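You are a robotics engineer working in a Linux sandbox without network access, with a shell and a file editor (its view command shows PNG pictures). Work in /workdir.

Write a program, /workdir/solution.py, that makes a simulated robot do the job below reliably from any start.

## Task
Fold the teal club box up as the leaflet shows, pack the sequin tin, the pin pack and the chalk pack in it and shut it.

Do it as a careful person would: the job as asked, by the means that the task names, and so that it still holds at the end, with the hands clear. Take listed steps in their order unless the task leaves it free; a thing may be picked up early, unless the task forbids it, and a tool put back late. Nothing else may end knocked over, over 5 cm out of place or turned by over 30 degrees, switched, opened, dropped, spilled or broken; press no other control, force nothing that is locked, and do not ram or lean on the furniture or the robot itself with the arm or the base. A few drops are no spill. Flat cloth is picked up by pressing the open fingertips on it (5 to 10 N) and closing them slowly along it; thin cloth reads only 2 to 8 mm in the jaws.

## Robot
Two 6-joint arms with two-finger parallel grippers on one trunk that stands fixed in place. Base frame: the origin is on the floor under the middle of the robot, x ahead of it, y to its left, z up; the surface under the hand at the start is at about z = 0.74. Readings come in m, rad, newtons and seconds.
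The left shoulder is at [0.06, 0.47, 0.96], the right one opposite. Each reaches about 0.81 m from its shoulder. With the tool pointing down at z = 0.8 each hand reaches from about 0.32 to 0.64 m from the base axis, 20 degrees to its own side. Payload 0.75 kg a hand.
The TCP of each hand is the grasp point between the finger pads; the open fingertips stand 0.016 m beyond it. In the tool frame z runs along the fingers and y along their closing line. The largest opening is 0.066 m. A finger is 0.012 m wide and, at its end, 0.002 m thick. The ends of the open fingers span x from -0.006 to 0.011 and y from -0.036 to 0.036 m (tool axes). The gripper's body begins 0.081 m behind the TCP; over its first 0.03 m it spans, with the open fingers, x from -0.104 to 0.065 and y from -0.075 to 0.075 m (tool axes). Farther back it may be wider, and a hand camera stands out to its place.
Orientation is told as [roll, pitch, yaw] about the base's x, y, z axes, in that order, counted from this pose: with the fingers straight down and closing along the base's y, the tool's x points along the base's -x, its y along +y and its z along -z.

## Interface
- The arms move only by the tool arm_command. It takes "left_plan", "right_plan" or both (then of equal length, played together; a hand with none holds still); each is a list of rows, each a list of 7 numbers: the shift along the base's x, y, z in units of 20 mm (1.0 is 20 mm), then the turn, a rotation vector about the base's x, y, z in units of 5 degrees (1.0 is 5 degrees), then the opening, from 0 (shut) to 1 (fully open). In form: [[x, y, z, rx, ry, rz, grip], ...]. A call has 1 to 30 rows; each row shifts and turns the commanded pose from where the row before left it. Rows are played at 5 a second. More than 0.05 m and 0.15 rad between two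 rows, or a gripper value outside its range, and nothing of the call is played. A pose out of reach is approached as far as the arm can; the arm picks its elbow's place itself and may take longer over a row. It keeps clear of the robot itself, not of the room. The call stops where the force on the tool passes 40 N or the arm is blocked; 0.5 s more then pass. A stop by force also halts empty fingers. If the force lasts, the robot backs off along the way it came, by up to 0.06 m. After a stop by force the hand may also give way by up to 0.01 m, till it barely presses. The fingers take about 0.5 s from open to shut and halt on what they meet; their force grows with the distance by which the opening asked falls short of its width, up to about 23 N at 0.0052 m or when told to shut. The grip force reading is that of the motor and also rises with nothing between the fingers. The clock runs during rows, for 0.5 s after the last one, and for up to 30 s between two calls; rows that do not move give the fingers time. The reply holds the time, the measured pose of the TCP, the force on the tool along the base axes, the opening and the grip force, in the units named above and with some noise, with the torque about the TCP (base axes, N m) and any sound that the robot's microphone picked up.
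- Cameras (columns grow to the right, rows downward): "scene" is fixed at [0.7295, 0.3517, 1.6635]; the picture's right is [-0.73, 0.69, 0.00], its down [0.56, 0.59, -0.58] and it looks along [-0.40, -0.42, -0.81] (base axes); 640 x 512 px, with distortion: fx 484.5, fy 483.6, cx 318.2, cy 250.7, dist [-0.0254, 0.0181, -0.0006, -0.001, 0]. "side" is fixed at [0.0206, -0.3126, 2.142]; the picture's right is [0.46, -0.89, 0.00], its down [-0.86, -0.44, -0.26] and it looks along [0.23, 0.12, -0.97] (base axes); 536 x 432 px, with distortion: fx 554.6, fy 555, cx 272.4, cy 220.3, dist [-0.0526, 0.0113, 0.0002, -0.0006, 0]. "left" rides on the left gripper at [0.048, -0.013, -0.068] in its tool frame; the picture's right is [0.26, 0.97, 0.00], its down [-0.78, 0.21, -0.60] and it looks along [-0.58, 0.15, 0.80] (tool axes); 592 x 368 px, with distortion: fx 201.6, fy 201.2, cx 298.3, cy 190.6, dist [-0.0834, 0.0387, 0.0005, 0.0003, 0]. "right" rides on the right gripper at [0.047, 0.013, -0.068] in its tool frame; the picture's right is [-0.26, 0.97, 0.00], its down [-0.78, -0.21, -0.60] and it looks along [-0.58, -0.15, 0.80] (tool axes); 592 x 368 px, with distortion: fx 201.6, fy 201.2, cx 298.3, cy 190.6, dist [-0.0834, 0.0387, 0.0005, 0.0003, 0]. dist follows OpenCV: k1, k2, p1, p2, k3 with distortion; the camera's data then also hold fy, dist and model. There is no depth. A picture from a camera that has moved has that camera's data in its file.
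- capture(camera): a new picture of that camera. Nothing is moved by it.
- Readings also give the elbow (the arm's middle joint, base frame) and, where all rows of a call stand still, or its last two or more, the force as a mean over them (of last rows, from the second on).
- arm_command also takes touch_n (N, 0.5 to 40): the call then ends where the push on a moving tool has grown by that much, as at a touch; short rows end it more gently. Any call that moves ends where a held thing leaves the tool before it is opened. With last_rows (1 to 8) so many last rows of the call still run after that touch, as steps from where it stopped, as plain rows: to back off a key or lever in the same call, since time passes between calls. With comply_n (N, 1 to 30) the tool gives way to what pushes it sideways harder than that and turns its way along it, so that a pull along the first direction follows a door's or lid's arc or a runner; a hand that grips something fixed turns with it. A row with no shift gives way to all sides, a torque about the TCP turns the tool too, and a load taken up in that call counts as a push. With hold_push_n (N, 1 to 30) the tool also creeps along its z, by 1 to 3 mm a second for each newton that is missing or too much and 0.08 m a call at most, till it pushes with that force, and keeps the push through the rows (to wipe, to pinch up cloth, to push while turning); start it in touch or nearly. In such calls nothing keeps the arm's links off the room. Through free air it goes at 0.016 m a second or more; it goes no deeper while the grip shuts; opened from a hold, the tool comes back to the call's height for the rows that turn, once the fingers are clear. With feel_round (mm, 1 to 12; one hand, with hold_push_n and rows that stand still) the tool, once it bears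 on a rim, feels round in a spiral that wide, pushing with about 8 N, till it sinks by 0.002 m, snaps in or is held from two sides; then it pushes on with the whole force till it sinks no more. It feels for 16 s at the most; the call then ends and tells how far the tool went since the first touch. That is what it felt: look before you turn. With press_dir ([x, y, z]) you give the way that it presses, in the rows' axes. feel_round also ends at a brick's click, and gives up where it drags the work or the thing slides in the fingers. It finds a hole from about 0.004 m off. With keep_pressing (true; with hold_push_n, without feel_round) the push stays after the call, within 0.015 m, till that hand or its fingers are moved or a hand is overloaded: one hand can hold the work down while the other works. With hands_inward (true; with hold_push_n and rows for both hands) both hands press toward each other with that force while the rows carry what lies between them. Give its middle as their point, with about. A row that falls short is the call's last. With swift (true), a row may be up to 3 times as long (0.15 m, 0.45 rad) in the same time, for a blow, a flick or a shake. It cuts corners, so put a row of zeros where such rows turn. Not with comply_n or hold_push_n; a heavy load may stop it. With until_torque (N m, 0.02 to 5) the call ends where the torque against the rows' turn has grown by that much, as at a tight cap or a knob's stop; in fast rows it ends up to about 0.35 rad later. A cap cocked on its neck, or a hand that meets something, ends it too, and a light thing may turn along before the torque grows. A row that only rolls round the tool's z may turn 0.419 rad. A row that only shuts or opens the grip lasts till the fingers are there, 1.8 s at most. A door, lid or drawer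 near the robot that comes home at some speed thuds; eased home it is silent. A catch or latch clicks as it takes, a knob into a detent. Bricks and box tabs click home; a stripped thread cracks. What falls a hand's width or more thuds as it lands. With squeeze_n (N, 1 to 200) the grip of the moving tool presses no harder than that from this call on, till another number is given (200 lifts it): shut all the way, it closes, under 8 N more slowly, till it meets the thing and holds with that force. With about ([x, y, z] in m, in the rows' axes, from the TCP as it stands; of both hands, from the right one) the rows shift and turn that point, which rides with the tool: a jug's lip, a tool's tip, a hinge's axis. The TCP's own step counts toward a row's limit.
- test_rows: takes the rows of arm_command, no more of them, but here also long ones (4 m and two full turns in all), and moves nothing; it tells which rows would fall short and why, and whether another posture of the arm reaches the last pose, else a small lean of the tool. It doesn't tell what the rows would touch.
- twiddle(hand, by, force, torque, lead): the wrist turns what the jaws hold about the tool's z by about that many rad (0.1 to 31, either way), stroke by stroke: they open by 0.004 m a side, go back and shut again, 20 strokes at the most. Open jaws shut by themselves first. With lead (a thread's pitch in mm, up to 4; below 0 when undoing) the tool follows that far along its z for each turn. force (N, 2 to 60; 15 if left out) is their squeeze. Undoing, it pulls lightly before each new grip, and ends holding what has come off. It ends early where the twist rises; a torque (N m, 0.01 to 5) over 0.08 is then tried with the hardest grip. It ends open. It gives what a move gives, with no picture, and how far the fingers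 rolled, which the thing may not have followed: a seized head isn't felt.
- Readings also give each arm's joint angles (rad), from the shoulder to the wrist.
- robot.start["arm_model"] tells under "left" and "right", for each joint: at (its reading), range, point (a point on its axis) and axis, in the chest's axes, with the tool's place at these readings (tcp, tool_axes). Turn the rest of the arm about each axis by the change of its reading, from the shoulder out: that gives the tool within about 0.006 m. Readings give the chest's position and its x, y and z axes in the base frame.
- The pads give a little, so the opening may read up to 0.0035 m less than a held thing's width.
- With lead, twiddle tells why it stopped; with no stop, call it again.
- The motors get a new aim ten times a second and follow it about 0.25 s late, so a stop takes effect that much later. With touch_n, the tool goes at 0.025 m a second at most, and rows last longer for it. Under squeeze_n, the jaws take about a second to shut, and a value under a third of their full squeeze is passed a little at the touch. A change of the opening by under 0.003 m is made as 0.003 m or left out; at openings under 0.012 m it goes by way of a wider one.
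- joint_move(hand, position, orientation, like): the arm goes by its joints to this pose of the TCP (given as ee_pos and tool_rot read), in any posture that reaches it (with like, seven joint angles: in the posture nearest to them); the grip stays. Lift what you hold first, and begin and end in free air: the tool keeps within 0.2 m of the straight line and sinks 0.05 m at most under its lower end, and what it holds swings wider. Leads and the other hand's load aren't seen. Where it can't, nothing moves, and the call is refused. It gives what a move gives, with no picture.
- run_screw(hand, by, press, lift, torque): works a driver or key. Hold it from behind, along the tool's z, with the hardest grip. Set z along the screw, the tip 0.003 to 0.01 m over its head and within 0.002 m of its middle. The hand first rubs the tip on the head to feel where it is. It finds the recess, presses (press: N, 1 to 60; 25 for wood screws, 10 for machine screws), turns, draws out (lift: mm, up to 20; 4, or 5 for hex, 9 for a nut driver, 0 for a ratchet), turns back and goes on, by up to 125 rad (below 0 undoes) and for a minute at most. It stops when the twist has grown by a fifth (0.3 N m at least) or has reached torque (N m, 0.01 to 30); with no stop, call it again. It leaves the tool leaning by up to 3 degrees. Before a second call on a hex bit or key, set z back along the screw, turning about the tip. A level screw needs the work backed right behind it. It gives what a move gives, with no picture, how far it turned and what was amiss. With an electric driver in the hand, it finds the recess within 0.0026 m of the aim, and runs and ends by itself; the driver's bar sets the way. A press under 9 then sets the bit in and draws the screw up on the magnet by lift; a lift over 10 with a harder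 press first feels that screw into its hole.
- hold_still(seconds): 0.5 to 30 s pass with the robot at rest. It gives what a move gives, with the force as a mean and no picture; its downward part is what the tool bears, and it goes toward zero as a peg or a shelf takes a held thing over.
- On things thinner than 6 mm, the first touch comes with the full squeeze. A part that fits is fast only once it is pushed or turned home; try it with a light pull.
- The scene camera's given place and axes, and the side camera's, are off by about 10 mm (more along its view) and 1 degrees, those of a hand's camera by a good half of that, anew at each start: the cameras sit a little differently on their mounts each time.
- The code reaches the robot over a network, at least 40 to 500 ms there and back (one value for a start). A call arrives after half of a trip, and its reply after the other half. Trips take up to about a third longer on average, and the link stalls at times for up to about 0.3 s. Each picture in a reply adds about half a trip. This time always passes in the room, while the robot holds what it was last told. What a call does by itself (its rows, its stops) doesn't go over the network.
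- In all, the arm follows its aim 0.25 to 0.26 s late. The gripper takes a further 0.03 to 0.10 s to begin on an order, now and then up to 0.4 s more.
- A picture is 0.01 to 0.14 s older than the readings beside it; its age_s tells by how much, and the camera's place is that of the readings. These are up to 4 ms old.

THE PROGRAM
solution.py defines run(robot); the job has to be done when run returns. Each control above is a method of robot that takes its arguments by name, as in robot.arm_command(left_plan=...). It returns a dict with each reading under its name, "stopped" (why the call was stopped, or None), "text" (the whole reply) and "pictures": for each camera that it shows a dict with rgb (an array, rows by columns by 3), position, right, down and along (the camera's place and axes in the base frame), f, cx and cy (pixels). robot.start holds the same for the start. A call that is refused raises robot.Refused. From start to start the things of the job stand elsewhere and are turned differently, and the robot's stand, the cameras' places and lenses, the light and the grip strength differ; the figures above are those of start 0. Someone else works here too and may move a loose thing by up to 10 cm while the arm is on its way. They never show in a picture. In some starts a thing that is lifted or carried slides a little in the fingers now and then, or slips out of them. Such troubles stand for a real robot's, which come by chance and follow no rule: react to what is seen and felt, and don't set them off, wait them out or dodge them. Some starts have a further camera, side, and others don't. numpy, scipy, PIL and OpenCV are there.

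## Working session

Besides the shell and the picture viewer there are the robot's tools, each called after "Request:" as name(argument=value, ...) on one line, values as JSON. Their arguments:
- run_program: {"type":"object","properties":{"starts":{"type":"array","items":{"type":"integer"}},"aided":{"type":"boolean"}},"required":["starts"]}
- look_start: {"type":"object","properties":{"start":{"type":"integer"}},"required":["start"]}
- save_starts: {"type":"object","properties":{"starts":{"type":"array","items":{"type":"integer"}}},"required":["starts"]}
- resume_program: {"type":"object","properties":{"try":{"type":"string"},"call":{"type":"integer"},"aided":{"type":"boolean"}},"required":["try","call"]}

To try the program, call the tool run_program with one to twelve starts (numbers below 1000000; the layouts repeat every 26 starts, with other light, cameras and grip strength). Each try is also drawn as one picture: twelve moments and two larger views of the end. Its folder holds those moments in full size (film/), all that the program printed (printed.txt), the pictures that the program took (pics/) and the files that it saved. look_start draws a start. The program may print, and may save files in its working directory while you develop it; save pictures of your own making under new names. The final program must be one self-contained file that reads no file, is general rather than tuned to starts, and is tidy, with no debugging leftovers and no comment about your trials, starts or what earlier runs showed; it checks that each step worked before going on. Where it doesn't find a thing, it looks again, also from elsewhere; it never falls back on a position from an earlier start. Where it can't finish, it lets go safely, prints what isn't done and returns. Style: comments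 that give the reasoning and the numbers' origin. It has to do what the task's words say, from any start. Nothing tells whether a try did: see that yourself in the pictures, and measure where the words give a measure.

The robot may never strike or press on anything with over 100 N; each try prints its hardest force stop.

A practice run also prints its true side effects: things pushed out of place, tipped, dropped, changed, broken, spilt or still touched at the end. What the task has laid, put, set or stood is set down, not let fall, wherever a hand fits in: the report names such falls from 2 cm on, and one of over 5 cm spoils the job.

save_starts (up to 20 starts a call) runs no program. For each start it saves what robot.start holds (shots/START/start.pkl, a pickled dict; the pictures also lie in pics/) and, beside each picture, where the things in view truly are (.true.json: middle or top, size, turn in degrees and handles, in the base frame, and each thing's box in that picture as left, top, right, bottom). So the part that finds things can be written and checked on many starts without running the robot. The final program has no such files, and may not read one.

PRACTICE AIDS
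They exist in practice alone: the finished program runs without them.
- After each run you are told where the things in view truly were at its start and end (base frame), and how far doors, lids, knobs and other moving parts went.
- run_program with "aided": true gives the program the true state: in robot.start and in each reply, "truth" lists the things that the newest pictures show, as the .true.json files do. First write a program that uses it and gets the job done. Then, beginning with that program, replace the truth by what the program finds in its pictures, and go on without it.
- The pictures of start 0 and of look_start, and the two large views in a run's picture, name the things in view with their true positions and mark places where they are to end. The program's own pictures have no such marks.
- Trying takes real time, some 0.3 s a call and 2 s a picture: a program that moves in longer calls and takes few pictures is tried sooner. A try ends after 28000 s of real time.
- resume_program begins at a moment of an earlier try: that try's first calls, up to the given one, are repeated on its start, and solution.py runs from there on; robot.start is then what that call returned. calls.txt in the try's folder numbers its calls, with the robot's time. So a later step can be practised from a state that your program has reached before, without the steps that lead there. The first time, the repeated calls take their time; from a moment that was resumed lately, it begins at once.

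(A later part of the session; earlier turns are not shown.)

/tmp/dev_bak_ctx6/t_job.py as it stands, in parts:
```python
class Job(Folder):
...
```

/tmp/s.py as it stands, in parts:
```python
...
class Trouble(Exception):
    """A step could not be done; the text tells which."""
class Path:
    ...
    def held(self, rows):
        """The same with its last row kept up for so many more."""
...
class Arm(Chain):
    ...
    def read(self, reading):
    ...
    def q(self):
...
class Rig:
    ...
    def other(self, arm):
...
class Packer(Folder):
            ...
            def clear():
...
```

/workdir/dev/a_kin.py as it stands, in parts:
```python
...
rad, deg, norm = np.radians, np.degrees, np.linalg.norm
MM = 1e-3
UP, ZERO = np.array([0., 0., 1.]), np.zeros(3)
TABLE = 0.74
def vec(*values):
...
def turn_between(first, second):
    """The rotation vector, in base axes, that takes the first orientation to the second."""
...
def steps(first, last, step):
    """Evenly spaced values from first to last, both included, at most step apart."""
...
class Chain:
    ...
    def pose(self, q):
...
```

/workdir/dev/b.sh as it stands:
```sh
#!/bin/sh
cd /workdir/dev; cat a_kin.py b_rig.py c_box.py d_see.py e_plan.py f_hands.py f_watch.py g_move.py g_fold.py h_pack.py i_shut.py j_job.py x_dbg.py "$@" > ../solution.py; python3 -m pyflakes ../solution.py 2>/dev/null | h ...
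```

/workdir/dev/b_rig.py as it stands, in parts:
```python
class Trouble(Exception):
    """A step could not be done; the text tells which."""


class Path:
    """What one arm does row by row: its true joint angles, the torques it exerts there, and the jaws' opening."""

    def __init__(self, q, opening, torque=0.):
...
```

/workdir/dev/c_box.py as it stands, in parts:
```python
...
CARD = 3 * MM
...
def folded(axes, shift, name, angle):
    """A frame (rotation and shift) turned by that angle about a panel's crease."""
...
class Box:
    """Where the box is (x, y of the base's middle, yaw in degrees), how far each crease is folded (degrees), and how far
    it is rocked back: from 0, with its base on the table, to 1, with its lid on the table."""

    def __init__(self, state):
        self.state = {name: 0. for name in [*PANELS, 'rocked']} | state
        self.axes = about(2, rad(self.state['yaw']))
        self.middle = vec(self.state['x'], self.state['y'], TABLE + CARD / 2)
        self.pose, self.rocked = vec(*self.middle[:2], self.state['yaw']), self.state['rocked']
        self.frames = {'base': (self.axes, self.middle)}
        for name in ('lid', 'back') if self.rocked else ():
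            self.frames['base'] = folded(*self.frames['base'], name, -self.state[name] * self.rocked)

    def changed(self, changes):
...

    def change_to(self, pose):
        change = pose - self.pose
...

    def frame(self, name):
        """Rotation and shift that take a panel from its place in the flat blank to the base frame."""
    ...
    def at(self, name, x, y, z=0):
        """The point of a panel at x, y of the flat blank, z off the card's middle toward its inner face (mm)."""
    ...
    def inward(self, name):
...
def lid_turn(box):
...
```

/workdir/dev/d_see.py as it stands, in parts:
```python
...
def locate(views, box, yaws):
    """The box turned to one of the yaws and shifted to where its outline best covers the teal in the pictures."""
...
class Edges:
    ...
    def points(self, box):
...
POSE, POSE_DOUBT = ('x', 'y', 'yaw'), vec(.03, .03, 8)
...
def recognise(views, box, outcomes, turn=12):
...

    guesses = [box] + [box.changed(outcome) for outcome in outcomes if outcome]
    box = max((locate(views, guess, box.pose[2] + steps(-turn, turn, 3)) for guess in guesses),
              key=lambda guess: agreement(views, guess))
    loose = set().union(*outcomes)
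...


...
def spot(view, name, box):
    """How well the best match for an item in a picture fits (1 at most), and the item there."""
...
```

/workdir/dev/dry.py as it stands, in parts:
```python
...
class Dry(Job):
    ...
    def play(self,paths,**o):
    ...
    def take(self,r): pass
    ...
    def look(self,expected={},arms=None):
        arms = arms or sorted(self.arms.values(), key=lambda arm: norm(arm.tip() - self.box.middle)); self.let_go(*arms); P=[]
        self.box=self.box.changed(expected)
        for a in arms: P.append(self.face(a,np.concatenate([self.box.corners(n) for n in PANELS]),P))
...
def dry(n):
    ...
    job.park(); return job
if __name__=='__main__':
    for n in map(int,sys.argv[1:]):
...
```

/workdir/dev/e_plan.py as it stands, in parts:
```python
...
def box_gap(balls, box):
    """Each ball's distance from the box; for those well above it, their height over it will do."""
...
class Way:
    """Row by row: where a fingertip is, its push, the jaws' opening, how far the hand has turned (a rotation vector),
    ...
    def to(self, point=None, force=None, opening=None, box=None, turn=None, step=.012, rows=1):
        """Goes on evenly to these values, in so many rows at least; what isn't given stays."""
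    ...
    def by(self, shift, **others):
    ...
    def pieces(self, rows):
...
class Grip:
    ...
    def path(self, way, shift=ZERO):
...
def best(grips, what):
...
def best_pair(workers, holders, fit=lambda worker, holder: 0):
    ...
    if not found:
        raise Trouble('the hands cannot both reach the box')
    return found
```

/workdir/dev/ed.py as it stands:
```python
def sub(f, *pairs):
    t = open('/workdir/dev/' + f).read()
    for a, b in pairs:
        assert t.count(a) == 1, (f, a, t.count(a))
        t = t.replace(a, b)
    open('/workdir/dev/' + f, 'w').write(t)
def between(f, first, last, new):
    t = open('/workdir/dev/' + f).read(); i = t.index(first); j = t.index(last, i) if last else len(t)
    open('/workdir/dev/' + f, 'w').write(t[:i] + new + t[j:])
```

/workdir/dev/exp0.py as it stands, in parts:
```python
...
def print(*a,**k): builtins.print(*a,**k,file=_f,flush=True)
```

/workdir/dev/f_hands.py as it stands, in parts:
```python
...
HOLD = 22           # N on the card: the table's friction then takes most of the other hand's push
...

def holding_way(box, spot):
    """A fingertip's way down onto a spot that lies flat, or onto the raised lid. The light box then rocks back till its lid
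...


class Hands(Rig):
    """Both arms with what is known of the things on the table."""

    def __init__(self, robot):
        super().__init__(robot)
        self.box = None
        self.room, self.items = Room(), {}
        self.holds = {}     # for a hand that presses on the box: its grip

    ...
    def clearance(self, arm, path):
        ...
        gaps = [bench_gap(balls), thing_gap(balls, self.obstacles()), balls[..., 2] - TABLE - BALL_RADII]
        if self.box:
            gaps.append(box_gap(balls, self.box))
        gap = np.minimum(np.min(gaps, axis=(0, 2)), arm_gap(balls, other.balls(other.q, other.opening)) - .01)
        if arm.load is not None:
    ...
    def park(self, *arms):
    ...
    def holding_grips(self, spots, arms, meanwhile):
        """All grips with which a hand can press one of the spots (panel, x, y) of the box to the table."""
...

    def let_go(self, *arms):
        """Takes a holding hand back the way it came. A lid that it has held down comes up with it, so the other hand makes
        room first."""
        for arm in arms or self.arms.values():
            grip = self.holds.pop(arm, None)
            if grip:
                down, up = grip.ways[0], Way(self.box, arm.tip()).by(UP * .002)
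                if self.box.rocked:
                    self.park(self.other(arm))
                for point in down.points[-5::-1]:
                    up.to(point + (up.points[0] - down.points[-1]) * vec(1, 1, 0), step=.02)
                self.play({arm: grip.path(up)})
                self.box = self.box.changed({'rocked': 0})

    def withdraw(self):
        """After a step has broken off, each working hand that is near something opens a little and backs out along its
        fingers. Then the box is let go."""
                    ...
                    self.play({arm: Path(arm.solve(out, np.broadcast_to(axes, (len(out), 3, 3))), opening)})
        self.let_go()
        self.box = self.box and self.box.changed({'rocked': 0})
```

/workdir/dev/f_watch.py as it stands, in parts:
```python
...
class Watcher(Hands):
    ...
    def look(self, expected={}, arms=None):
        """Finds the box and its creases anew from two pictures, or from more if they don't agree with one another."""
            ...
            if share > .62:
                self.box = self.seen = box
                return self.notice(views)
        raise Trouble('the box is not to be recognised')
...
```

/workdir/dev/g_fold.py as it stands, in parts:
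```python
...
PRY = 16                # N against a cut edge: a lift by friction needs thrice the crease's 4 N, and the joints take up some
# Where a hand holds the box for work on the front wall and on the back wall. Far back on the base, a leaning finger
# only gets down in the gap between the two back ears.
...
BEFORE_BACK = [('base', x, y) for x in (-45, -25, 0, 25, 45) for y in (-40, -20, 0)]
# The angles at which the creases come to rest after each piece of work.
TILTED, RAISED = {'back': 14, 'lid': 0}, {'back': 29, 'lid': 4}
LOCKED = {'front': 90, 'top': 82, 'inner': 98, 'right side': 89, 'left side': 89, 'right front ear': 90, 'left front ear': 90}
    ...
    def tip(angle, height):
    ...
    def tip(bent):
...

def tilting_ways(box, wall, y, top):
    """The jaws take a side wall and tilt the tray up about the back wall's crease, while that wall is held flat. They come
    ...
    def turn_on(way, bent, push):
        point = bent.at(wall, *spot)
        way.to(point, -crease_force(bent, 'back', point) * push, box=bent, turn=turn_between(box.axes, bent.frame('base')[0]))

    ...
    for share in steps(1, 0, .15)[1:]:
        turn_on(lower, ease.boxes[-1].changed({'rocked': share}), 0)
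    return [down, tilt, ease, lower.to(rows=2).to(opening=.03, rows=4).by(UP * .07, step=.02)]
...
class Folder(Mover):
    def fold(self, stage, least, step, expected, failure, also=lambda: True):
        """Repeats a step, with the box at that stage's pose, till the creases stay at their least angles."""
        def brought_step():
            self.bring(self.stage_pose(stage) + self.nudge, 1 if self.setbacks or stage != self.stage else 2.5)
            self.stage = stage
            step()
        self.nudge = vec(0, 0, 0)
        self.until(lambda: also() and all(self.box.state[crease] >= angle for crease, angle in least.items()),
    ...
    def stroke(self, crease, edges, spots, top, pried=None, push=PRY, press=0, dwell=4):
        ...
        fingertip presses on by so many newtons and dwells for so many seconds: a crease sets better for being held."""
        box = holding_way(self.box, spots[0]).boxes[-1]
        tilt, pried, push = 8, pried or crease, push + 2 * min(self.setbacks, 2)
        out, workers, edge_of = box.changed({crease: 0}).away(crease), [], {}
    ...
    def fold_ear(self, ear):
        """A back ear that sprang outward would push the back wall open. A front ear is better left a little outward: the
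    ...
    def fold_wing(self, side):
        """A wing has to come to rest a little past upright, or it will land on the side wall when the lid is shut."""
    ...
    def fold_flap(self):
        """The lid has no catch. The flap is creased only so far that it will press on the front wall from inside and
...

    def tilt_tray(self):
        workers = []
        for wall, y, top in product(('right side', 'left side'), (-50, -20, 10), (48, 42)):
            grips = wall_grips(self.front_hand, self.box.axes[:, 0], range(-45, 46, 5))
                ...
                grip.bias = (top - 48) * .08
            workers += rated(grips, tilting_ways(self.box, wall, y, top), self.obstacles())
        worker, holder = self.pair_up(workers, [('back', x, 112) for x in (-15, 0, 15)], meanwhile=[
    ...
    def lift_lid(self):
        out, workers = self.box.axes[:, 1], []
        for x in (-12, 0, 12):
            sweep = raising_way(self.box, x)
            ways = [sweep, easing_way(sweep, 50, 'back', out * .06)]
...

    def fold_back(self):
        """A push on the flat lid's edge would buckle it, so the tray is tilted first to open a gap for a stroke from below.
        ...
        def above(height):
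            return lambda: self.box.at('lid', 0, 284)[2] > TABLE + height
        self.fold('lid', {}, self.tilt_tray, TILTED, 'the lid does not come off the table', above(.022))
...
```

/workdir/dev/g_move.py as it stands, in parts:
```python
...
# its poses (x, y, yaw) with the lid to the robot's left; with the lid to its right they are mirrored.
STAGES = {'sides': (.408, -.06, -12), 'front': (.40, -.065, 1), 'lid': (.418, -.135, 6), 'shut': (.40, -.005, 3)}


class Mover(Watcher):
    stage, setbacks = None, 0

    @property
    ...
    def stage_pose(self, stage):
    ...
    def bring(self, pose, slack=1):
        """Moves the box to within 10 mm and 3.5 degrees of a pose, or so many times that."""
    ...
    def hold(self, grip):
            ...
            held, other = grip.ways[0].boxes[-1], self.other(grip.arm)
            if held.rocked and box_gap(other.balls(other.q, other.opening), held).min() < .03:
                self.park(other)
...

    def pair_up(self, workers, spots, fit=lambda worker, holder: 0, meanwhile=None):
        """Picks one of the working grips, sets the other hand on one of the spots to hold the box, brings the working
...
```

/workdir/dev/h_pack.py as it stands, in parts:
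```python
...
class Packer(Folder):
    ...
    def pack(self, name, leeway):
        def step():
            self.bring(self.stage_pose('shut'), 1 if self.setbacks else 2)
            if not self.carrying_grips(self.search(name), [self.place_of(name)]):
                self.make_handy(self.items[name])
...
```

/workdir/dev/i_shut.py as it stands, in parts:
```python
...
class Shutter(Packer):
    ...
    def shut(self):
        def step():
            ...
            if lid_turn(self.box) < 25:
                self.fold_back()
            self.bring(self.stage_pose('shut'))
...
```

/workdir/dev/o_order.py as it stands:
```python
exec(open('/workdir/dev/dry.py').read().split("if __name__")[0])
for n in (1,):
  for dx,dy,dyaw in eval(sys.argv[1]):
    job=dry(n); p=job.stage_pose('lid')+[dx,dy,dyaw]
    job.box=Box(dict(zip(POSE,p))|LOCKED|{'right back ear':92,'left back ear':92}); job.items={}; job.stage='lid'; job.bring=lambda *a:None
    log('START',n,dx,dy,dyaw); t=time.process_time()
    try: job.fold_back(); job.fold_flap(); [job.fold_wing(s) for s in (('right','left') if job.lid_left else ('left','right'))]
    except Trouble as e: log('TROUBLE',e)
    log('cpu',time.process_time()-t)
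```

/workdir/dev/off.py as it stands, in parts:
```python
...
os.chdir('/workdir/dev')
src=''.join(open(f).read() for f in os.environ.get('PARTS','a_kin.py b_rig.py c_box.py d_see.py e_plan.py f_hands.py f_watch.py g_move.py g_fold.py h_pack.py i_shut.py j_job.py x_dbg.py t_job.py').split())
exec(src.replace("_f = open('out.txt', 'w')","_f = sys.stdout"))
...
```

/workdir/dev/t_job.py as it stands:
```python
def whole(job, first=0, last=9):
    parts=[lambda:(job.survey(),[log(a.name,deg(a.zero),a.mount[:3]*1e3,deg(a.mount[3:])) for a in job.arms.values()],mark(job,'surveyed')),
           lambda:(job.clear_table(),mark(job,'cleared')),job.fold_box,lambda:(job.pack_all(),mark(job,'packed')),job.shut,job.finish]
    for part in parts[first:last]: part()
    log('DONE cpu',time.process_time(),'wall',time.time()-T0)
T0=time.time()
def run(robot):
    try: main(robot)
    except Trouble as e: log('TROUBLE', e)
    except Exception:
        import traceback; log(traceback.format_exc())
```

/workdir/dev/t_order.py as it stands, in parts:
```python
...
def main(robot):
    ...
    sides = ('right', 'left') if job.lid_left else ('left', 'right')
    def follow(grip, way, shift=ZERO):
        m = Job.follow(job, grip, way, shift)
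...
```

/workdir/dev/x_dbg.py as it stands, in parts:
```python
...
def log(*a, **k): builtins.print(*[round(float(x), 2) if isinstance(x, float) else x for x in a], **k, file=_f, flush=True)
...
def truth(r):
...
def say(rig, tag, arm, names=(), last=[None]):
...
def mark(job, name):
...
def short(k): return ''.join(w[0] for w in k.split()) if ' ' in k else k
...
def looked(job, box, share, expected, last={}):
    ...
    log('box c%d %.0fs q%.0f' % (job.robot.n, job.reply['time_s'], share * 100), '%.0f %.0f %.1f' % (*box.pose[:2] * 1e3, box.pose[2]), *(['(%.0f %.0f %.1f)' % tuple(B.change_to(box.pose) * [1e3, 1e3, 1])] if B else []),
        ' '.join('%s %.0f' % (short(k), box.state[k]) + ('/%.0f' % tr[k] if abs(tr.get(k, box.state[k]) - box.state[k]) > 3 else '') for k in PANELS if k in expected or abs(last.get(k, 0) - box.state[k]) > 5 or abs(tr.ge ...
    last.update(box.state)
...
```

View /workdir/runs/085_start1054/film.png

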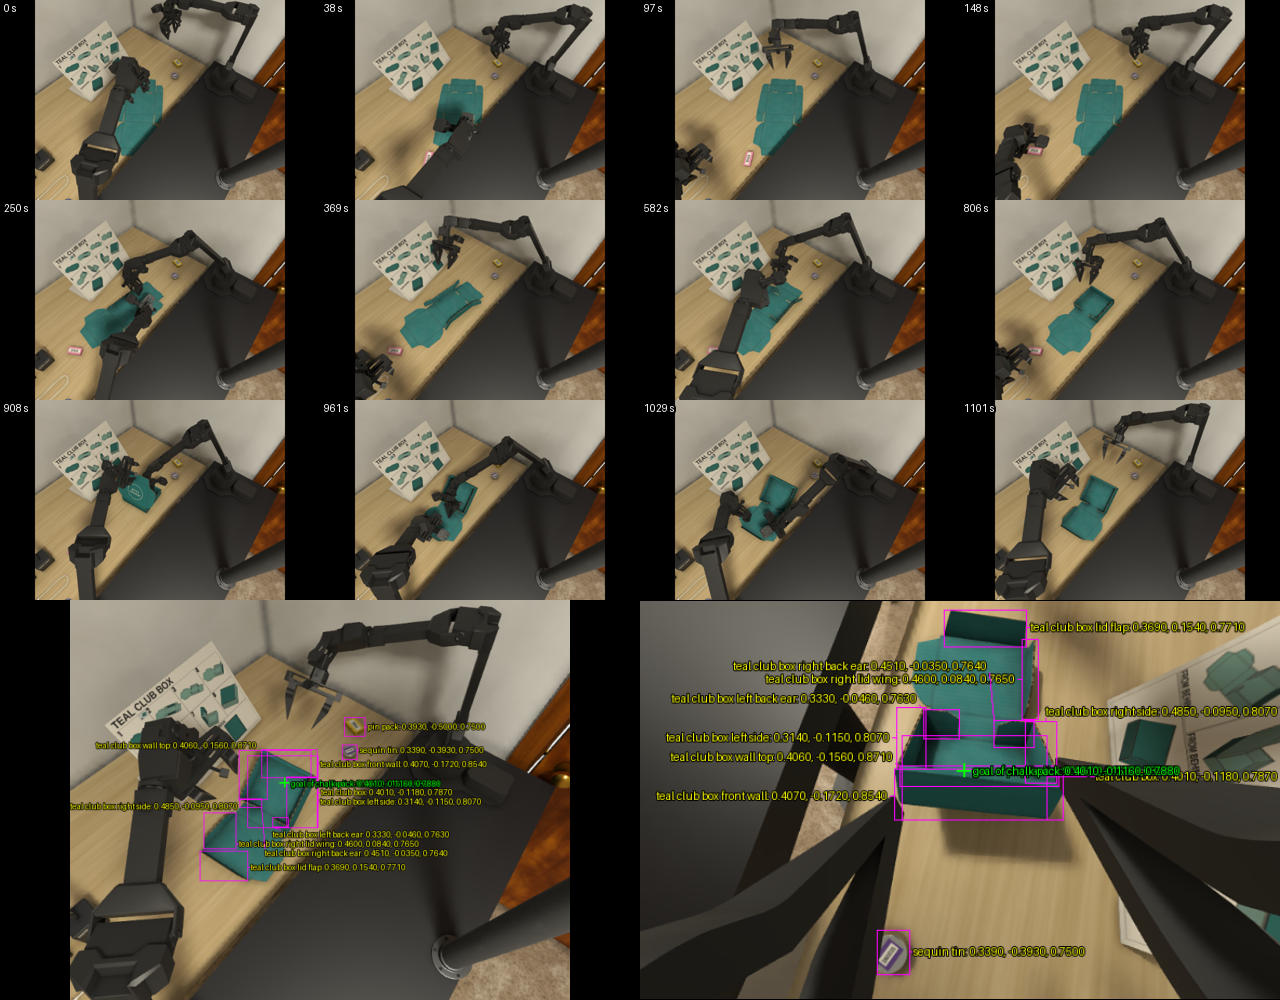

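```bash
cd /workdir/dev; ls ../runs/085_start1054/pics | grep png | tr '\n' ' '; python3 - <<'E'
import cv2,glob,numpy as np
fs=sorted(glob.glob('../runs/085_start1054/pics/*_scene.png'))
print(fs)
t=[]
for f in fs[:6]:
    im=cv2.imread(f); t.append(cv2.putText(cv2.resize(im[110:360,170:420],None,fx=2,fy=2,interpolation=cv2.INTER_CUBIC),f[-13:],(5,20),0,.6,(0,0,255),2))
cv2.imwrite('/tmp/m.jpg',np.vstack([np.hstack(t[:3]),np.hstack(t[3:6])]))
E
```

```text
352_right.png 357_right.png 362_right.png 364_left.png 365_right.png 366_left.png 368_left.png 377_scene.png 384_right.png 386_left.png 387_right.png 388_left.png 390_right.png 397_scene.png 402_right.png 404_left.png 405_right.png 406_left.png 408_right.png 410_scene.png 415_scene.png 417_scene.png 421_scene.png 428_right.png 430_left.png 431_right.png 432_left.png 434_right.png 436_scene.png 440_scene.png 442_scene.png 446_scene.png 452_right.png 454_left.png 455_right.png 456_left.png 458_right.png 460_left.png 461_right.png 462_left.png 465_right.png 467_left.png 468_right.png 469_left.png ['../runs/085_start1054/pics/377_scene.png', '../runs/085_start1054/pics/397_scene.png', '../runs/085_start1054/pics/410_scene.png', '../runs/085_start1054/pics/415_scene.png', '../runs/085_start1054/pics/417_scene.png', '../runs/085_start1054/pics/421_scene.png', '../runs/085_start1054/pics/436_scene.png', '../runs/085_start1054/pics/440_scene.png', '../runs/085_start1054/pics/442_scene.png', '../runs/085_start1054/pics/446_scene.png']
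```

View /tmp/m.jpg

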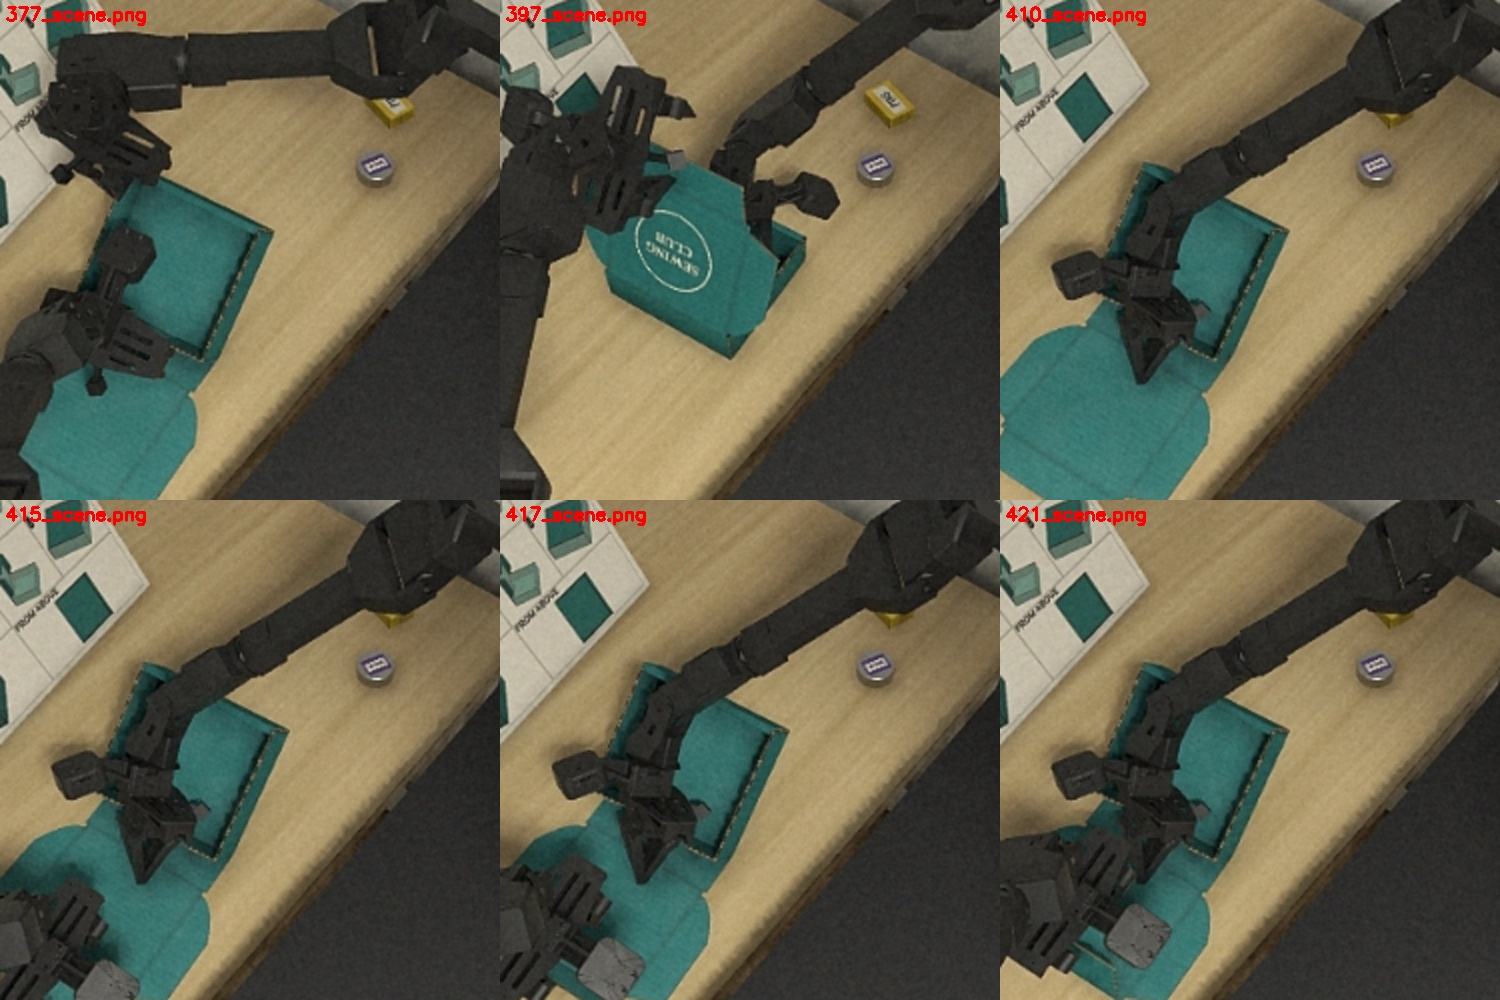

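```bash
cd /workdir/dev; cat > /tmp/e2.py <<'E'
import sys; sys.path.insert(0,'/workdir/dev')
from ed import *
sub('c_box.py',('''    it is rocked back: from 0, with its base on the table, to 1, with its lid on the table."""''',
'''    it is rocked back: at 0 its base lies on the table, at 1 its back wall, and at 2 its lid."""'''),
('''        for name in ('lid', 'back') if self.rocked else ():
            self.frames['base'] = folded(*self.frames['base'], name, -self.state[name] * self.rocked)
''','''        for name, share in ('lid', self.rocked - 1), ('back', min(self.rocked, 1)):
            if share > 0:
                self.frames['base'] = folded(*self.frames['base'], name, -self.state[name] * share)
'''),
('''    def change_to(self, pose):''','''    def rocked_to(self, rocked):
        return self.changed({'rocked': rocked})

    def rests(self):
        """The ways it can lie by itself. Tray and lid weigh about the same, so with the back wall half up there are two."""
        return [self.rocked_to(rocked) for rocked in ((0, 1) if 5 < self.state['back'] < 60 else (0,))]

    def change_to(self, pose):'''))
sub('d_see.py',('''    box = max((locate(views, guess, box.pose[2] + steps(-turn, turn, 3)) for guess in guesses),
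''','''    box = max((locate(views, rest, box.pose[2] + steps(-turn, turn, 3)) for guess in guesses for rest in guess.rests()),
'''))
between('f_hands.py','def holding_way','class Hands','''def pressed(box, panel):
    """The box as it lies with that panel pressed to the table."""
    return box.rocked_to({'back': 1, 'lid': 2}.get(panel, 0) * (lid_turn(box) > 3))


def holding_way(box, spot):
    """A fingertip's way down onto a spot. If the spot's panel is raised, the light box rocks over till it lies on the table;
    the fingertip follows that arc, so as not to shove the box."""
    last, normal = pressed(box, spot[0]), box.inward(spot[0])
    if last.at(*spot)[2] > TABLE + .007:
        return None
    first = box.at(*spot, 1.5) if last.rocked != box.rocked else vec(*box.at(*spot)[:2], TABLE + CARD)
    way = Way(box, first + normal * np.interp(first[2] - TABLE, [.01, .04], [.07, .04])).to(first + normal * .004, step=.015)
    for rocked in steps(box.rocked, last.rocked, .1)[1:]:
        point = box.rocked_to(rocked).at(*spot, 1.5)
        if norm(point - way.points[-1]) > .003 and point[2] < way.points[-1][2]:
            way.to(point, box=box.rocked_to(rocked))
    return way.to(vec(*last.at(*spot)[:2], TABLE + CARD), box=last).to(force=-UP * HOLD, rows=3)


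''')
between('f_hands.py','    def let_go','    def withdraw','''    def let_go(self, *arms):
        """Takes a holding hand back the way it came. A box that it has rocked may rock back, so the other hand makes room
        first, and from then on both keep clear of it whichever way it lies."""
        for arm in arms or self.arms.values():
            grip = self.holds.pop(arm, None)
            if grip:
                down, up = grip.ways[0], Way(self.box, arm.tip()).by(UP * .002)
                if self.box.rocked > 1:
                    self.park(self.other(arm))
                    self.box, self.twin = self.box.rests()[-1], self.box.rests()[0]
                    up.to(rows=3).by(UP * .012, step=.0015).by(UP * .09, step=.02)
                else:
                    up.by(UP * .066, step=.02)
                self.play({arm: grip.path(up)})

''')
sub('f_hands.py',("""                down, up = grip.ways[0], Way(self.box, arm.tip()).by(UP * .002)
""","""                up = Way(self.box, arm.tip()).by(UP * .002)
"""),("""        self.let_go()
        self.box = self.box and self.box.changed({'rocked': 0})
""","""        self.let_go()
"""),("""        self.box = None
""","""        self.box = None
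        self.twin = None    # the box in the other way that it may lie, till it has been looked at
"""),("""        if self.box:
            gaps.append(box_gap(balls, self.box))
""","""        gaps += [box_gap(balls, box) for box in (self.box, self.twin) if box]
"""),('''        """Takes a holding hand back the way it came. A box that it has rocked may rock back, so the other hand makes room
        first, and from then on both keep clear of it whichever way it lies."""''','''        """Lifts a holding hand. If it has pressed the lid down it does so slowly, so that the box stays on its back wall.
        As that may fail, the other hand makes room first."""'''))
sub('f_watch.py',("self.box = self.seen = box\n","self.box, self.seen, self.twin = box, box, None\n"))
sub('g_move.py',("if held.rocked and box_gap","if held.rocked != self.box.rocked and box_gap"),
('''    def pair_up(''','''    def stand_up(self):
        """Presses the base back onto the table, if the box has stayed on its back wall."""
        for _ in range(3):
            if not self.box.rocked:
                return
            self.hold(best(self.holding_grips(BEFORE_BACK, self.arms.values(), ()), 'the base'))
            self.look()
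        raise Trouble('the box does not stand on its base')

    def pair_up('''),
("""'shut': (.40, -.005, 3)}
""","""'shut': (.40, -.005, 3)}
# Where a hand holds the box for work on the front wall and on the back wall. Far back on the base, a leaning finger
# only gets down in the gap between the two back ears.
BEHIND_FRONT = [('base', x, 30) for x in (-25, 0, 25)] + [('base', 0, 55)]
BEFORE_BACK = [('base', x, y) for x in (-45, -25, 0, 25, 45) for y in (-40, -20, 0)]
"""))
between('g_fold.py','# Where a hand holds the box for work','# The angles at which','')
sub('g_fold.py',("box = holding_way(self.box, spots[0]).boxes[-1]\n","box = pressed(self.box, spots[0][0])\n"),
("""    def tilt_tray(self):
        workers = []
""","""    def tilt_tray(self):
        box, workers = pressed(self.box, 'back'), []
"""),("tilting_ways(self.box, wall, y, top)","tilting_ways(box, wall, y, top)"),
("""        out, workers = self.box.axes[:, 1], []
        for x in (-12, 0, 12):
""","""        self.stand_up()
        out, workers = self.box.axes[:, 1], []
        for x in (-12, 0, 12):
"""),("return lambda: self.box.at('lid', 0, 284)[2] > TABLE + height","return lambda: self.box.rocked_to(0).at('lid', 0, 284)[2] > TABLE + height"),
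("turn=turn_between(box.axes, bent.frame('base')[0]))","turn=turn_between(box.frame('base')[0], bent.frame('base')[0]))"),
("ease.boxes[-1].changed({'rocked': share})","ease.boxes[-1].rocked_to(share)"))
sub('h_pack.py',("""        def step():
            self.bring(self.stage_pose('shut'), 1""","""        def step():
            self.stand_up()
            self.bring(self.stage_pose('shut'), 1"""))
sub('x_dbg.py',("' '.join('%s %.0f' % (short(k), box.state[k])","'ROCKED' * bool(box.rocked), ' '.join('%s %.0f' % (short(k), box.state[k])"))
s=open('/workdir/dev/t_order.py').read()
s=s[:s.index("    def follow")]+'''    job.twin = None
    def follow(grip, way, shift=ZERO):
        if way.boxes[-1].rocked == 1 and way.boxes[-1].state['back'] > 40:
            log('q', deg(grip.path(way).q[[0, -1]]), 'holder axes', [g.axes * 10 for g in job.holds.values()])
            for p in way.pieces(4):
                m = Job.follow(job, grip, p, shift); job.take(job.robot.hold_still(seconds=.5)); truth(job.robot.capture(camera='scene')); say(job, '   . %.0f' % p.boxes[-1].state['back'], grip, ['back', 'lid', 'left back ear', 'right back ear', 'right side']); say(job, '      ', job.lid_hand); log('       dq', deg(grip.arm.q - grip.arm.goal.q[-1]))
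            return m
        return Job.follow(job, grip, way, shift)
    job.follow = follow
    for side in sides: job.fold_ear(f'{side} back ear')
    job.fold_back(); del job.follow; mark(job, 'back')
    job.fold_flap()
    for side in sides: job.fold_wing(side)
    mark(job, 'wings'); job.stand_up(); log('DONE')
'''
open('/workdir/dev/t_order.py','w').write(s)
E
python3 /tmp/e2.py; sed -i "s/job.fold_back(); job.fold_flap()/job.fold_back(); job.fold_flap()/; s/^    except Trouble as e: log('TROUBLE',e)/    except Trouble as e: log('TROUBLE',e)\n    log(job.box.rocked); job.stand_up()/" o_order.py; sed -i "s/        self.box=self.box.changed(expected)/        self.box=self.box.changed(expected); self.twin=None/" dry.py; export OMP_NUM_THREADS=1; python3 o_order.py '[(0,0,0)]' && ./b.sh t_job.py t_order.py
```

```text
START 1 0 0 0
pair 163 273 1.88 right 1.0 0.88 75.99
box [ 418. -135.    6.] {'back': 14, 'lid': 0}
pair 3 312 1.85 left 1.0 0.91 38.85
box [ 418. -135.    6.] {'back': 29, 'lid': 4}
pair 10 1070 0.35 left 1.0 -0.04 28.73
box [ 418. -135.    6.] {'flap': 64}
pair 5 927 0.41 left 0.78 0.8 17.87
box [ 418. -135.    6.] {'right wing': 92}
pair 10 1950 -1.75 left 0.67 -0.2 17.18
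box [ 418. -135.    6.] {'left wing': 92}
1
box [ 418. -135.    6.] {}
cpu 11.83
```

Request:
resume_program(try="083_start1054", call=304, aided=true)

```text
start 1054: the program ran to its end; ended at 1185 s after 143 calls; force stops 0; side effects: none; picture: runs/086_start1054/film.png
truly, at the start (base frame, m): teal club box middle [0.382, -0.096, 0.741], turned 35.0 degrees; sequin tin middle [0.339, -0.393, 0.75], turned -114.0 degrees; teal club box inside top [0.381, -0.095, 0.743], turned 35.0 degrees; pin pack middle [0.393, -0.5, 0.75], turned -18.0 degrees; chalk pack middle [0.284, 0.257, 0.749], turned -58.0 degrees; teal club box back wall middle [0.321, -0.01, 0.741], turned to -0.0 degrees (shut 90.0, open 0.0); teal club box lid middle [0.262, 0.072, 0.741], turned to -0.0 degrees (shut 90.0, open 0.0); teal club box left back ear middle [0.231, -0.075, 0.741], turned to 0.0 degrees (shut 90.0, open 0.0); teal club box left lid wing middle [0.179, 0.016, 0.741], turned to 0.0 degrees (shut 90.0, open 0.0); teal club box right back ear middle [0.411, 0.054, 0.741], turned to 0.0 degrees (shut 90.0, open 0.0); teal club box right lid wing middle [0.342, 0.133, 0.741], turned to 0.0 degrees (shut 90.0, open 0.0); teal club box lid flap middle [0.207, 0.15, 0.741], turned to 0.0 degrees (shut 90.0, open 0.0); teal club box left side middle [0.292, -0.16, 0.741], turned to 0.0 degrees (shut 90.0, open 0.0); teal club box left front ear middle [0.354, -0.248, 0.741], turned to -0.0 degrees (shut 90.0, open 0.0); teal club box right side middle [0.472, -0.032, 0.741], turned to -0.0 degrees (shut 90.0, open 0.0); teal club box inner wall middle [0.475, -0.227, 0.741], turned to -0.0 degrees (shut 90.0, open 0.0)
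truly, at the end (base frame, m): teal club box middle [0.409, -0.138, 0.741], turned 8.0 degrees; sequin tin middle [0.339, -0.393, 0.75], turned -114.0 degrees; teal club box inside top [0.408, -0.136, 0.743], turned 8.0 degrees; pin pack middle [0.393, -0.5, 0.75], turned -18.0 degrees; chalk pack middle [0.447, 0.337, 0.749], turned -149.0 degrees; teal club box lid flap middle [0.379, 0.081, 0.897], turned to 67.3 degrees (shut 90.0, open 0.0); teal club box right lid wing middle [0.467, 0.034, 0.841], turned to 92.6 degrees (shut 90.0, open 0.0); teal club box lid middle [0.386, 0.034, 0.825], turned to 6.2 degrees (shut 90.0, open 0.0); teal club box left lid wing middle [0.306, 0.013, 0.841], turned to 90.4 degrees (shut 90.0, open 0.0); teal club box back wall middle [0.395, -0.038, 0.757], turned to 38.6 degrees (shut 90.0, open 0.0); teal club box right back ear middle [0.457, -0.054, 0.765], turned to 93.3 degrees (shut 90.0, open 0.0); teal club box left back ear middle [0.339, -0.067, 0.766], turned to 87.3 degrees (shut 90.0, open 0.0); teal club box wall top middle [0.419, -0.216, 0.789], turned to 94.8 degrees (shut 90.0, open 0.0); teal club box inner wall middle [0.419, -0.212, 0.765], turned to 84.3 degrees (shut 90.0, open 0.0); teal club box front wall middle [0.42, -0.219, 0.766], turned to 89.4 degrees (shut 90.0, open 0.0); teal club box right side middle [0.494, -0.126, 0.766], turned to 90.4 degrees (shut 90.0, open 0.0)
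truly, parts that move: teal club box back wall turns from 90 (shut) to 0 (open) degrees: -0 at the start, -0.4 to 90.5 on the way, 38.6 at the end; teal club box lid turns from 90 (shut) to 0 (open) degrees: -0 at the start, -1.4 to 21.4 on the way, 6.2 at the end; teal club box left back ear turns from 90 (shut) to 0 (open) degrees: 0 at the start, 0 to 90.1 on the way, 87.3 at the end; teal club box left lid wing turns from 90 (shut) to 0 (open) degrees: 0 at the start, 0 to 154.8 on the way, 90.4 at the end; teal club box right back ear turns from 90 (shut) to 0 (open) degrees: 0 at the start, 0 to 94 on the way, 93.3 at the end; teal club box right lid wing turns from 90 (shut) to 0 (open) degrees: 0 at the start, 0 to 158.8 on the way, 92.6 at the end; teal club box lid flap turns from 90 (shut) to 0 (open) degrees: 0 at the start, 0 to 116.9 on the way, 67.3 at the end; teal club box left side turns from 90 (shut) to 0 (open) degrees: 0 at the start, 0 to 90 on the way, 89.9 at the end
```

```bash
cd /workdir/dev; cut -c1-170 ../runs/086_start1054/out.txt | grep -v "^fit\|^confirm"
```

```text
(np.float64(0.0007548509256375458), '/workdir/runs/083_start1054/front.ckpt')
move 820s r tip -86.5 26.3 28.4 | miss -1.4 0.6 3.4 | F 2 2 -1 |  | box 415.8 -123.0 7.9 0.0
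box c317 833s q95 417 -133 6.7 (1 -9 -1.0)  front 90 top 83 inner 98 rs 91 rfe 90 rbe 94 ls 90 lfe 90 lbe 87
item seq 43 [ 335. -402.   64.] [ -4.  -9. 178.] 0
item cha 64 [458. 327.  32.] [ 11. -10. 181.] 0
pair 164 295 1.9 right 1.0 0.9 43.7
hold 841s l tip 0.9 102.8 2.4 | miss -0.6 0.3 -0.6 | F 2 -3 18 | 
q [[ 17.2  47.4  83.5  57.1  55.9  63.8]
 [ 40.   52.5  41.8  -2.5  87.3 123.4]] holder axes [array([[-1.5,  9.8,  0.8],
       [ 8.7,  1.7, -4.6],
       [-4.7,  0. , -8.8]])]
   . 0 851s r tip 84.4 -54.0 32.5 | miss -1.1 7.0 5.5 | F -6 1 24 | -0.0 0.0 87.9 94.0 91.6
       851s l tip 1.9 102.7 2.2 | miss -0.3 0.2 -0.7 | F 2 -2 20 | 
       dq [ 0.8 -0.5 -0.1  0.1  0.1  0.4]
   . 12 854s r tip 84.5 -50.7 46.1 | miss -1.0 2.8 -7.8 | F -0 3 -2 | 5.9 0.1 87.9 94.0 90.8 | box 415.2 -122.6 7.7 6.0
       854s l tip 1.5 102.1 2.4 | miss -0.6 0.3 -0.6 | F -1 -1 22 | 
       dq [ 0.8  0.7 -0.1 -1.2 -1.   0.1]
   . 24 856s r tip 84.7 -42.2 69.9 | miss -1.1 0.7 -8.6 | F -3 2 -3 | 16.2 0.7 87.7 93.8 90.8 | box 414.8 -119.6 7.7 17.0
       856s l tip 1.4 99.1 2.5 | miss -0.6 0.3 -0.5 | F 0 -1 21 | 
       dq [ 0.6  0.8 -0.1 -1.4 -0.6 -0. ]
   . 36 859s r tip 86.1 -33.3 88.0 | miss 0.3 -3.9 -11.6 | F -8 -5 4 | 26.6 0.5 87.5 93.6 89.7 | box 414.4 -114.6 7.6 27.0
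       859s l tip 1.2 94.2 2.3 | miss -0.4 0.3 -0.7 | F 1 1 22 | 
       dq [ 0.2  1.2 -0.2 -1.5 -0.1  0.2]
   . 48 862s r tip 86.7 -22.3 105.5 | miss 1.7 -5.5 -10.7 | F -8 -6 4 | 38.4 0.4 87.3 93.3 89.7 | box 414.2 -105.6 8.2 38.0
       862s l tip 1.3 85.3 2.3 | miss -0.2 0.4 -0.7 | F 1 -0 20 | 
       dq [ 0.   0.7  0.7 -1.5 -0.8 -0.5]
tilt 869s r tip 86.7 -22.6 105.5 | miss 2.0 -5.4 -10.7 | F -6 -5 5 | 38.4 0.4 89.9 89.7
box c351 888s q94 408 -146 6.6 (2 -10 -0.7)  top 83/95 inner 98/84 back 12 lid 0
pair 3 305 1.86 left 1.0 0.9 39.21
hold 898s r tip -25.7 -11.2 0.1 | miss -1.3 -1.6 -2.9 | F 3 1 15 |  | box 406.6 -136.0 7.3 0.0
back 916s l tip 12.2 10.1 202.7 | miss -0.7 -1.1 -2.4 | F -1 1 0 | 90.5 21.4
box c366 927s q94 408 -145 6.3 (1 -9 -1.2)  top 83/95 inner 98/84 back 42/37 lid 0/7
=== mark back call 366 927s
pair 10 1078 -0.03 left 1.0 0.25 20.46
hold 941s r tip 4.3 140.5 -0.3 | miss 0.9 -1.9 -3.3 | F 2 2 18 |  | box 405.2 -122.7 7.7 39.0
touch 956s l tip -14.4 299.8 -0.0 | miss -1.8 -0.0 -0.0 | F -2 16 0 | 
lift 960s l tip -14.4 283.2 32.8 | miss -1.6 -8.5 7.2 | F -1 13 13 | 
dwell 973s l tip -16.6 248.0 27.9 | miss -2.8 -4.4 2.3 | F -0 4 0 | 116.9
box c389 1001s q77 407 -145 6.1 (2 -23 -1.6) ROCKED top 83/95 inner 98/84 back 34 flap 71/67
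pair 6 1096 0.47 left 0.85 0.8 17.7
hold 1012s r tip -40.9 218.8 0.3 | miss -0.8 -0.5 -2.7 | F 1 3 18 | 
touch 1032s l tip 126.0 227.7 -0.6 | miss -0.1 2.5 -0.6 | F 16 2 3 | 
lift 1037s l tip 115.8 228.3 26.3 | miss -1.1 2.1 1.5 | F 15 4 7 | 
dwell 1052s l tip 57.6 225.0 12.8 | miss -7.2 -2.2 -1.1 | F 2 -2 3 | 158.8
box c412 1076s q88 408 -146 6.6 (4 -24 -0.7) ROCKED top 83/95 inner 98/84 rw 92
pair 12 2161 -2.14 left 0.28 -0.15 16.37
hold 1092s r tip 49.6 164.5 -0.8 | miss 1.9 -1.0 -3.9 | F 1 2 20 | 
touch 1111s l tip -117.8 209.5 -1.1 | miss 0.0 2.1 -1.0 | F -16 5 4 | 
lift 1115s l tip -110.1 209.8 23.2 | miss -0.6 -0.0 -1.1 | F -14 3 4 | 
dwell 1131s l tip -53.0 208.9 13.5 | miss 4.4 0.1 0.0 | F -1 -2 2 | 154.8
box c435 1153s q83 408 -146 6.8 (2 -23 -1.1) ROCKED top 83/95 inner 98/84 flap 55/67 lw 91
=== mark wings call 435 1153s
hold 1177s r tip 43.1 -6.9 0.1 | miss -0.6 1.5 -2.8 | F 1 1 19 |  | box 408.6 -137.8 7.6 0.0
box c447 1184s q96 409 -148 6.5 (1 -10 -1.1)  top 83/95 inner 98/84 lid 5 flap 66
DONE
```

```bash
cd /workdir/dev; cat > /tmp/e3.py <<'E'
import sys; sys.path.insert(0,'/workdir/dev')
from ed import *
sub('g_fold.py',("(-50, -20, 10), (48, 42)):","(-15, 5, 25), (48, 42)):"),("RAISED = {'back': 14, 'lid': 0}, {'back': 29, 'lid': 4}","RAISED = {'back': 16, 'lid': 0}, {'back': 36, 'lid': 5}"))
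between('g_fold.py','    def fold_back',None,'''    def lid_height(self):
        return self.box.rocked_to(0).at('lid', 0, 284)[2] - TABLE

    def raise_back(self):
        self.fold('lid', {}, self.lift_lid, RAISED, 'the back wall does not stay up', lambda: self.lid_height() > .088)

    def fold_back(self):
        """A push on the flat lid's edge would buckle it, so the tray is tilted first to open a gap for a stroke from below.
        Each is judged by the height of the lid's front crease, which should come to rest at about 55 mm and then at 125 mm."""
        self.fold('lid', {}, self.tilt_tray, TILTED, 'the lid does not come off the table', lambda: self.lid_height() > .022)
        self.raise_back()
''')
sub('i_shut.py',("self.fold_back()","self.raise_back()"))
E
python3 /tmp/e3.py; cat > o_feas.py <<'E'
exec(open('/workdir/dev/dry.py').read().split("if __name__")[0])
out=[]
def log(*a,**k):
    if a[0]=='pair': out.append('%5.1f(%d)'%(a[3],a[1]))
job=dry(1); job.items={}
def stop(g): raise ValueError
job.hold=stop; job.let_go=lambda *a:None; job.fold=lambda stage,least,step,*a:step()
for dx,dy,dyaw in eval(sys.argv[1]):
    p=job.stage_pose('lid')+[dx*MM,dy*MM,dyaw]; out.clear()
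    base=Box(dict(zip(POSE,p))|LOCKED|{'right back ear':92,'left back ear':92})
    for st,f in eval(sys.argv[2]):
        job.box=base.changed(st)
        try: f()
        except (Trouble,ValueError): pass
    print(dx,dy,dyaw,*out,flush=True)
E
export OMP_NUM_THREADS=1 OPENBLAS_NUM_THREADS=1
R="{'back':38,'lid':6,'rocked':1}"
S="[({},job.tilt_tray),($R,job.fold_flap),($R|{'flap':66},lambda:job.fold_wing('right')),({'flap':66,'right wing':92},lambda:job.fold_wing('left')),($R|{'flap':66,'right wing':92},lambda:job.fold_wing('left'))]"
python3 o_feas.py '[(x,y,w) for x in (8,0,-8) for y,w in ((0,0),(7,3),(-7,3),(7,-3),(-7,-3))]' "$S" > /tmp/a.txt &
python3 o_feas.py '[(x,y,w) for x in (-16,-24,-32) for y,w in ((0,0),(7,3),(-7,3),(7,-3),(-7,-3))]' "$S" > /tmp/b.txt; wait; echo "tilt flap far near-flat near-rocked"; cat /tmp/a.txt /tmp/b.txt
```

```text
tilt flap far near-flat near-rocked
8 0 0   1.9(136)   0.3(10)   0.3(4)  -0.9(10)  -2.4(10)
8 7 3   1.9(133)   0.3(10)   0.6(6)  -2.2(10)  -2.4(10)
8 -7 3   1.9(152)   0.3(10)   0.5(5)  -2.1(12)  -2.2(12)
8 7 -3   1.9(118)   0.2(10)  -0.1(2)  -1.1(8)  -3.0(8)
8 -7 -3   1.8(135)   0.2(10)  -0.2(2)  -1.0(10)  -1.4(10)
0 0 0   1.9(141)   0.3(10)   0.4(5)  -1.1(10)  -2.3(10)
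0 7 3   1.9(141)   0.3(10)   0.7(7)  -1.6(10)  -2.4(10)
0 -7 3   1.9(160)   0.3(10)   0.6(6)  -2.2(12)  -2.2(12)
0 7 -3   1.9(127)   0.2(10)   0.1(4)  -1.0(8)  -2.7(8)
0 -7 -3   1.9(145)   0.2(10)  -0.0(2)  -1.0(10)  -2.3(10)
-8 0 0   1.9(149)   0.3(10)   0.5(6)  -1.5(10)  -2.2(10)
-8 7 3   1.9(149)   0.3(10)   0.7(8)  -2.4(8)  -2.6(8)
-8 -7 3   1.9(171)   0.3(10)   0.6(6)  -2.4(9)  -2.6(9)
-8 7 -3   1.9(130)   0.2(10)   0.3(4)  -1.0(9)  -1.6(9)
-8 -7 -3   1.9(151)   0.2(10)   0.1(4)  -1.0(10)  -2.2(10)
-16 0 0   1.9(158)   0.3(10)   0.6(6)  -1.9(11)  -2.5(11)
-16 7 3   1.9(159)   0.3(10)   0.5(8)  -inf(0)  -inf(0)
-16 -7 3   1.9(179)   0.3(10)   0.4(8)  -inf(0)  -inf(0)
-16 7 -3   1.9(137)   0.2(10)   0.4(6)  -1.4(10)  -2.5(10)
-16 -7 -3   1.9(159)   0.2(10)   0.2(4)  -1.4(11)  -2.1(11)
-24 0 0   1.9(167)   0.3(10)   0.6(8)  -inf(0)  -inf(0)
-24 7 3   1.9(165)   0.3(10)   0.1(8)  -inf(0)  -inf(0)
-24 -7 3   1.9(186)   0.3(10)   0.1(8)  -inf(0)  -inf(0)
-24 7 -3   1.9(147)   0.2(10)   0.5(6)  -1.8(10)  -2.4(10)
-24 -7 -3   1.9(165)   0.2(10)   0.3(5)  -1.8(12)  -2.4(12)
-32 0 0   1.9(173)   0.3(10)   0.3(8)  -inf(0)  -inf(0)
-32 7 3   1.9(171)   0.3(10)  -0.2(8)  -inf(0)  -inf(0)
-32 -7 3   1.9(193)   0.3(10)  -0.3(8)  -inf(0)  -inf(0)
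-32 7 -3   1.9(155)   0.2(10)   0.5(8)  -2.8(2)  -2.8(2)
-32 -7 -3   1.9(174)   0.2(10)   0.4(6)  -2.8(2)  -2.8(2)
```

```bash
cd /workdir/dev; cat > /tmp/e4.py <<'E'
import sys; sys.path.insert(0,'/workdir/dev')
from ed import *
sub('b_rig.py',('''    """A step could not be done; the text tells which."""
''','''    """A step could not be done; the text tells which."""


class OutOfReach(Trouble):
    """The box lies where the hands cannot work on it."""
'''))
sub('e_plan.py',("raise Trouble('the hands cannot both reach the box')","raise OutOfReach('the hands cannot both reach the box')"))
sub('g_fold.py',('''        """Repeats a step, with the box at that stage's pose, till the creases stay at their least angles."""
        def brought_step():
            self.bring(self.stage_pose(stage) + self.nudge, 1 if self.setbacks or stage != self.stage else 2.5)
            self.stage = stage
            step()
''','''        """Repeats a step till the creases stay at their least angles. The box is brought to that stage's pose for it, more
        exactly with each setback."""
        def brought_step():
            slack = self.setbacks ** -.5 if self.setbacks else 2.5 if stage == self.stage else 1
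            self.bring(self.stage_pose(stage) + self.nudge, slack)
            self.stage = stage
            try:
                step()
            except OutOfReach:
                self.nudge = self.nudge / 2
                raise
'''))
s=open('/workdir/dev/t_order.py').read()
s=s[:s.index("    def follow")]+'''    for side in sides: job.fold_ear(f'{side} back ear')
    job.fold_back(); mark(job, 'back')
    job.fold_flap()
    for side in sides: job.fold_wing(side)
    mark(job, 'wings'); whole(job, 3)
'''
open('/workdir/dev/t_order.py','w').write(s)
E
python3 /tmp/e4.py; ./b.sh t_job.py t_order.py
```

```text
(no output)
```

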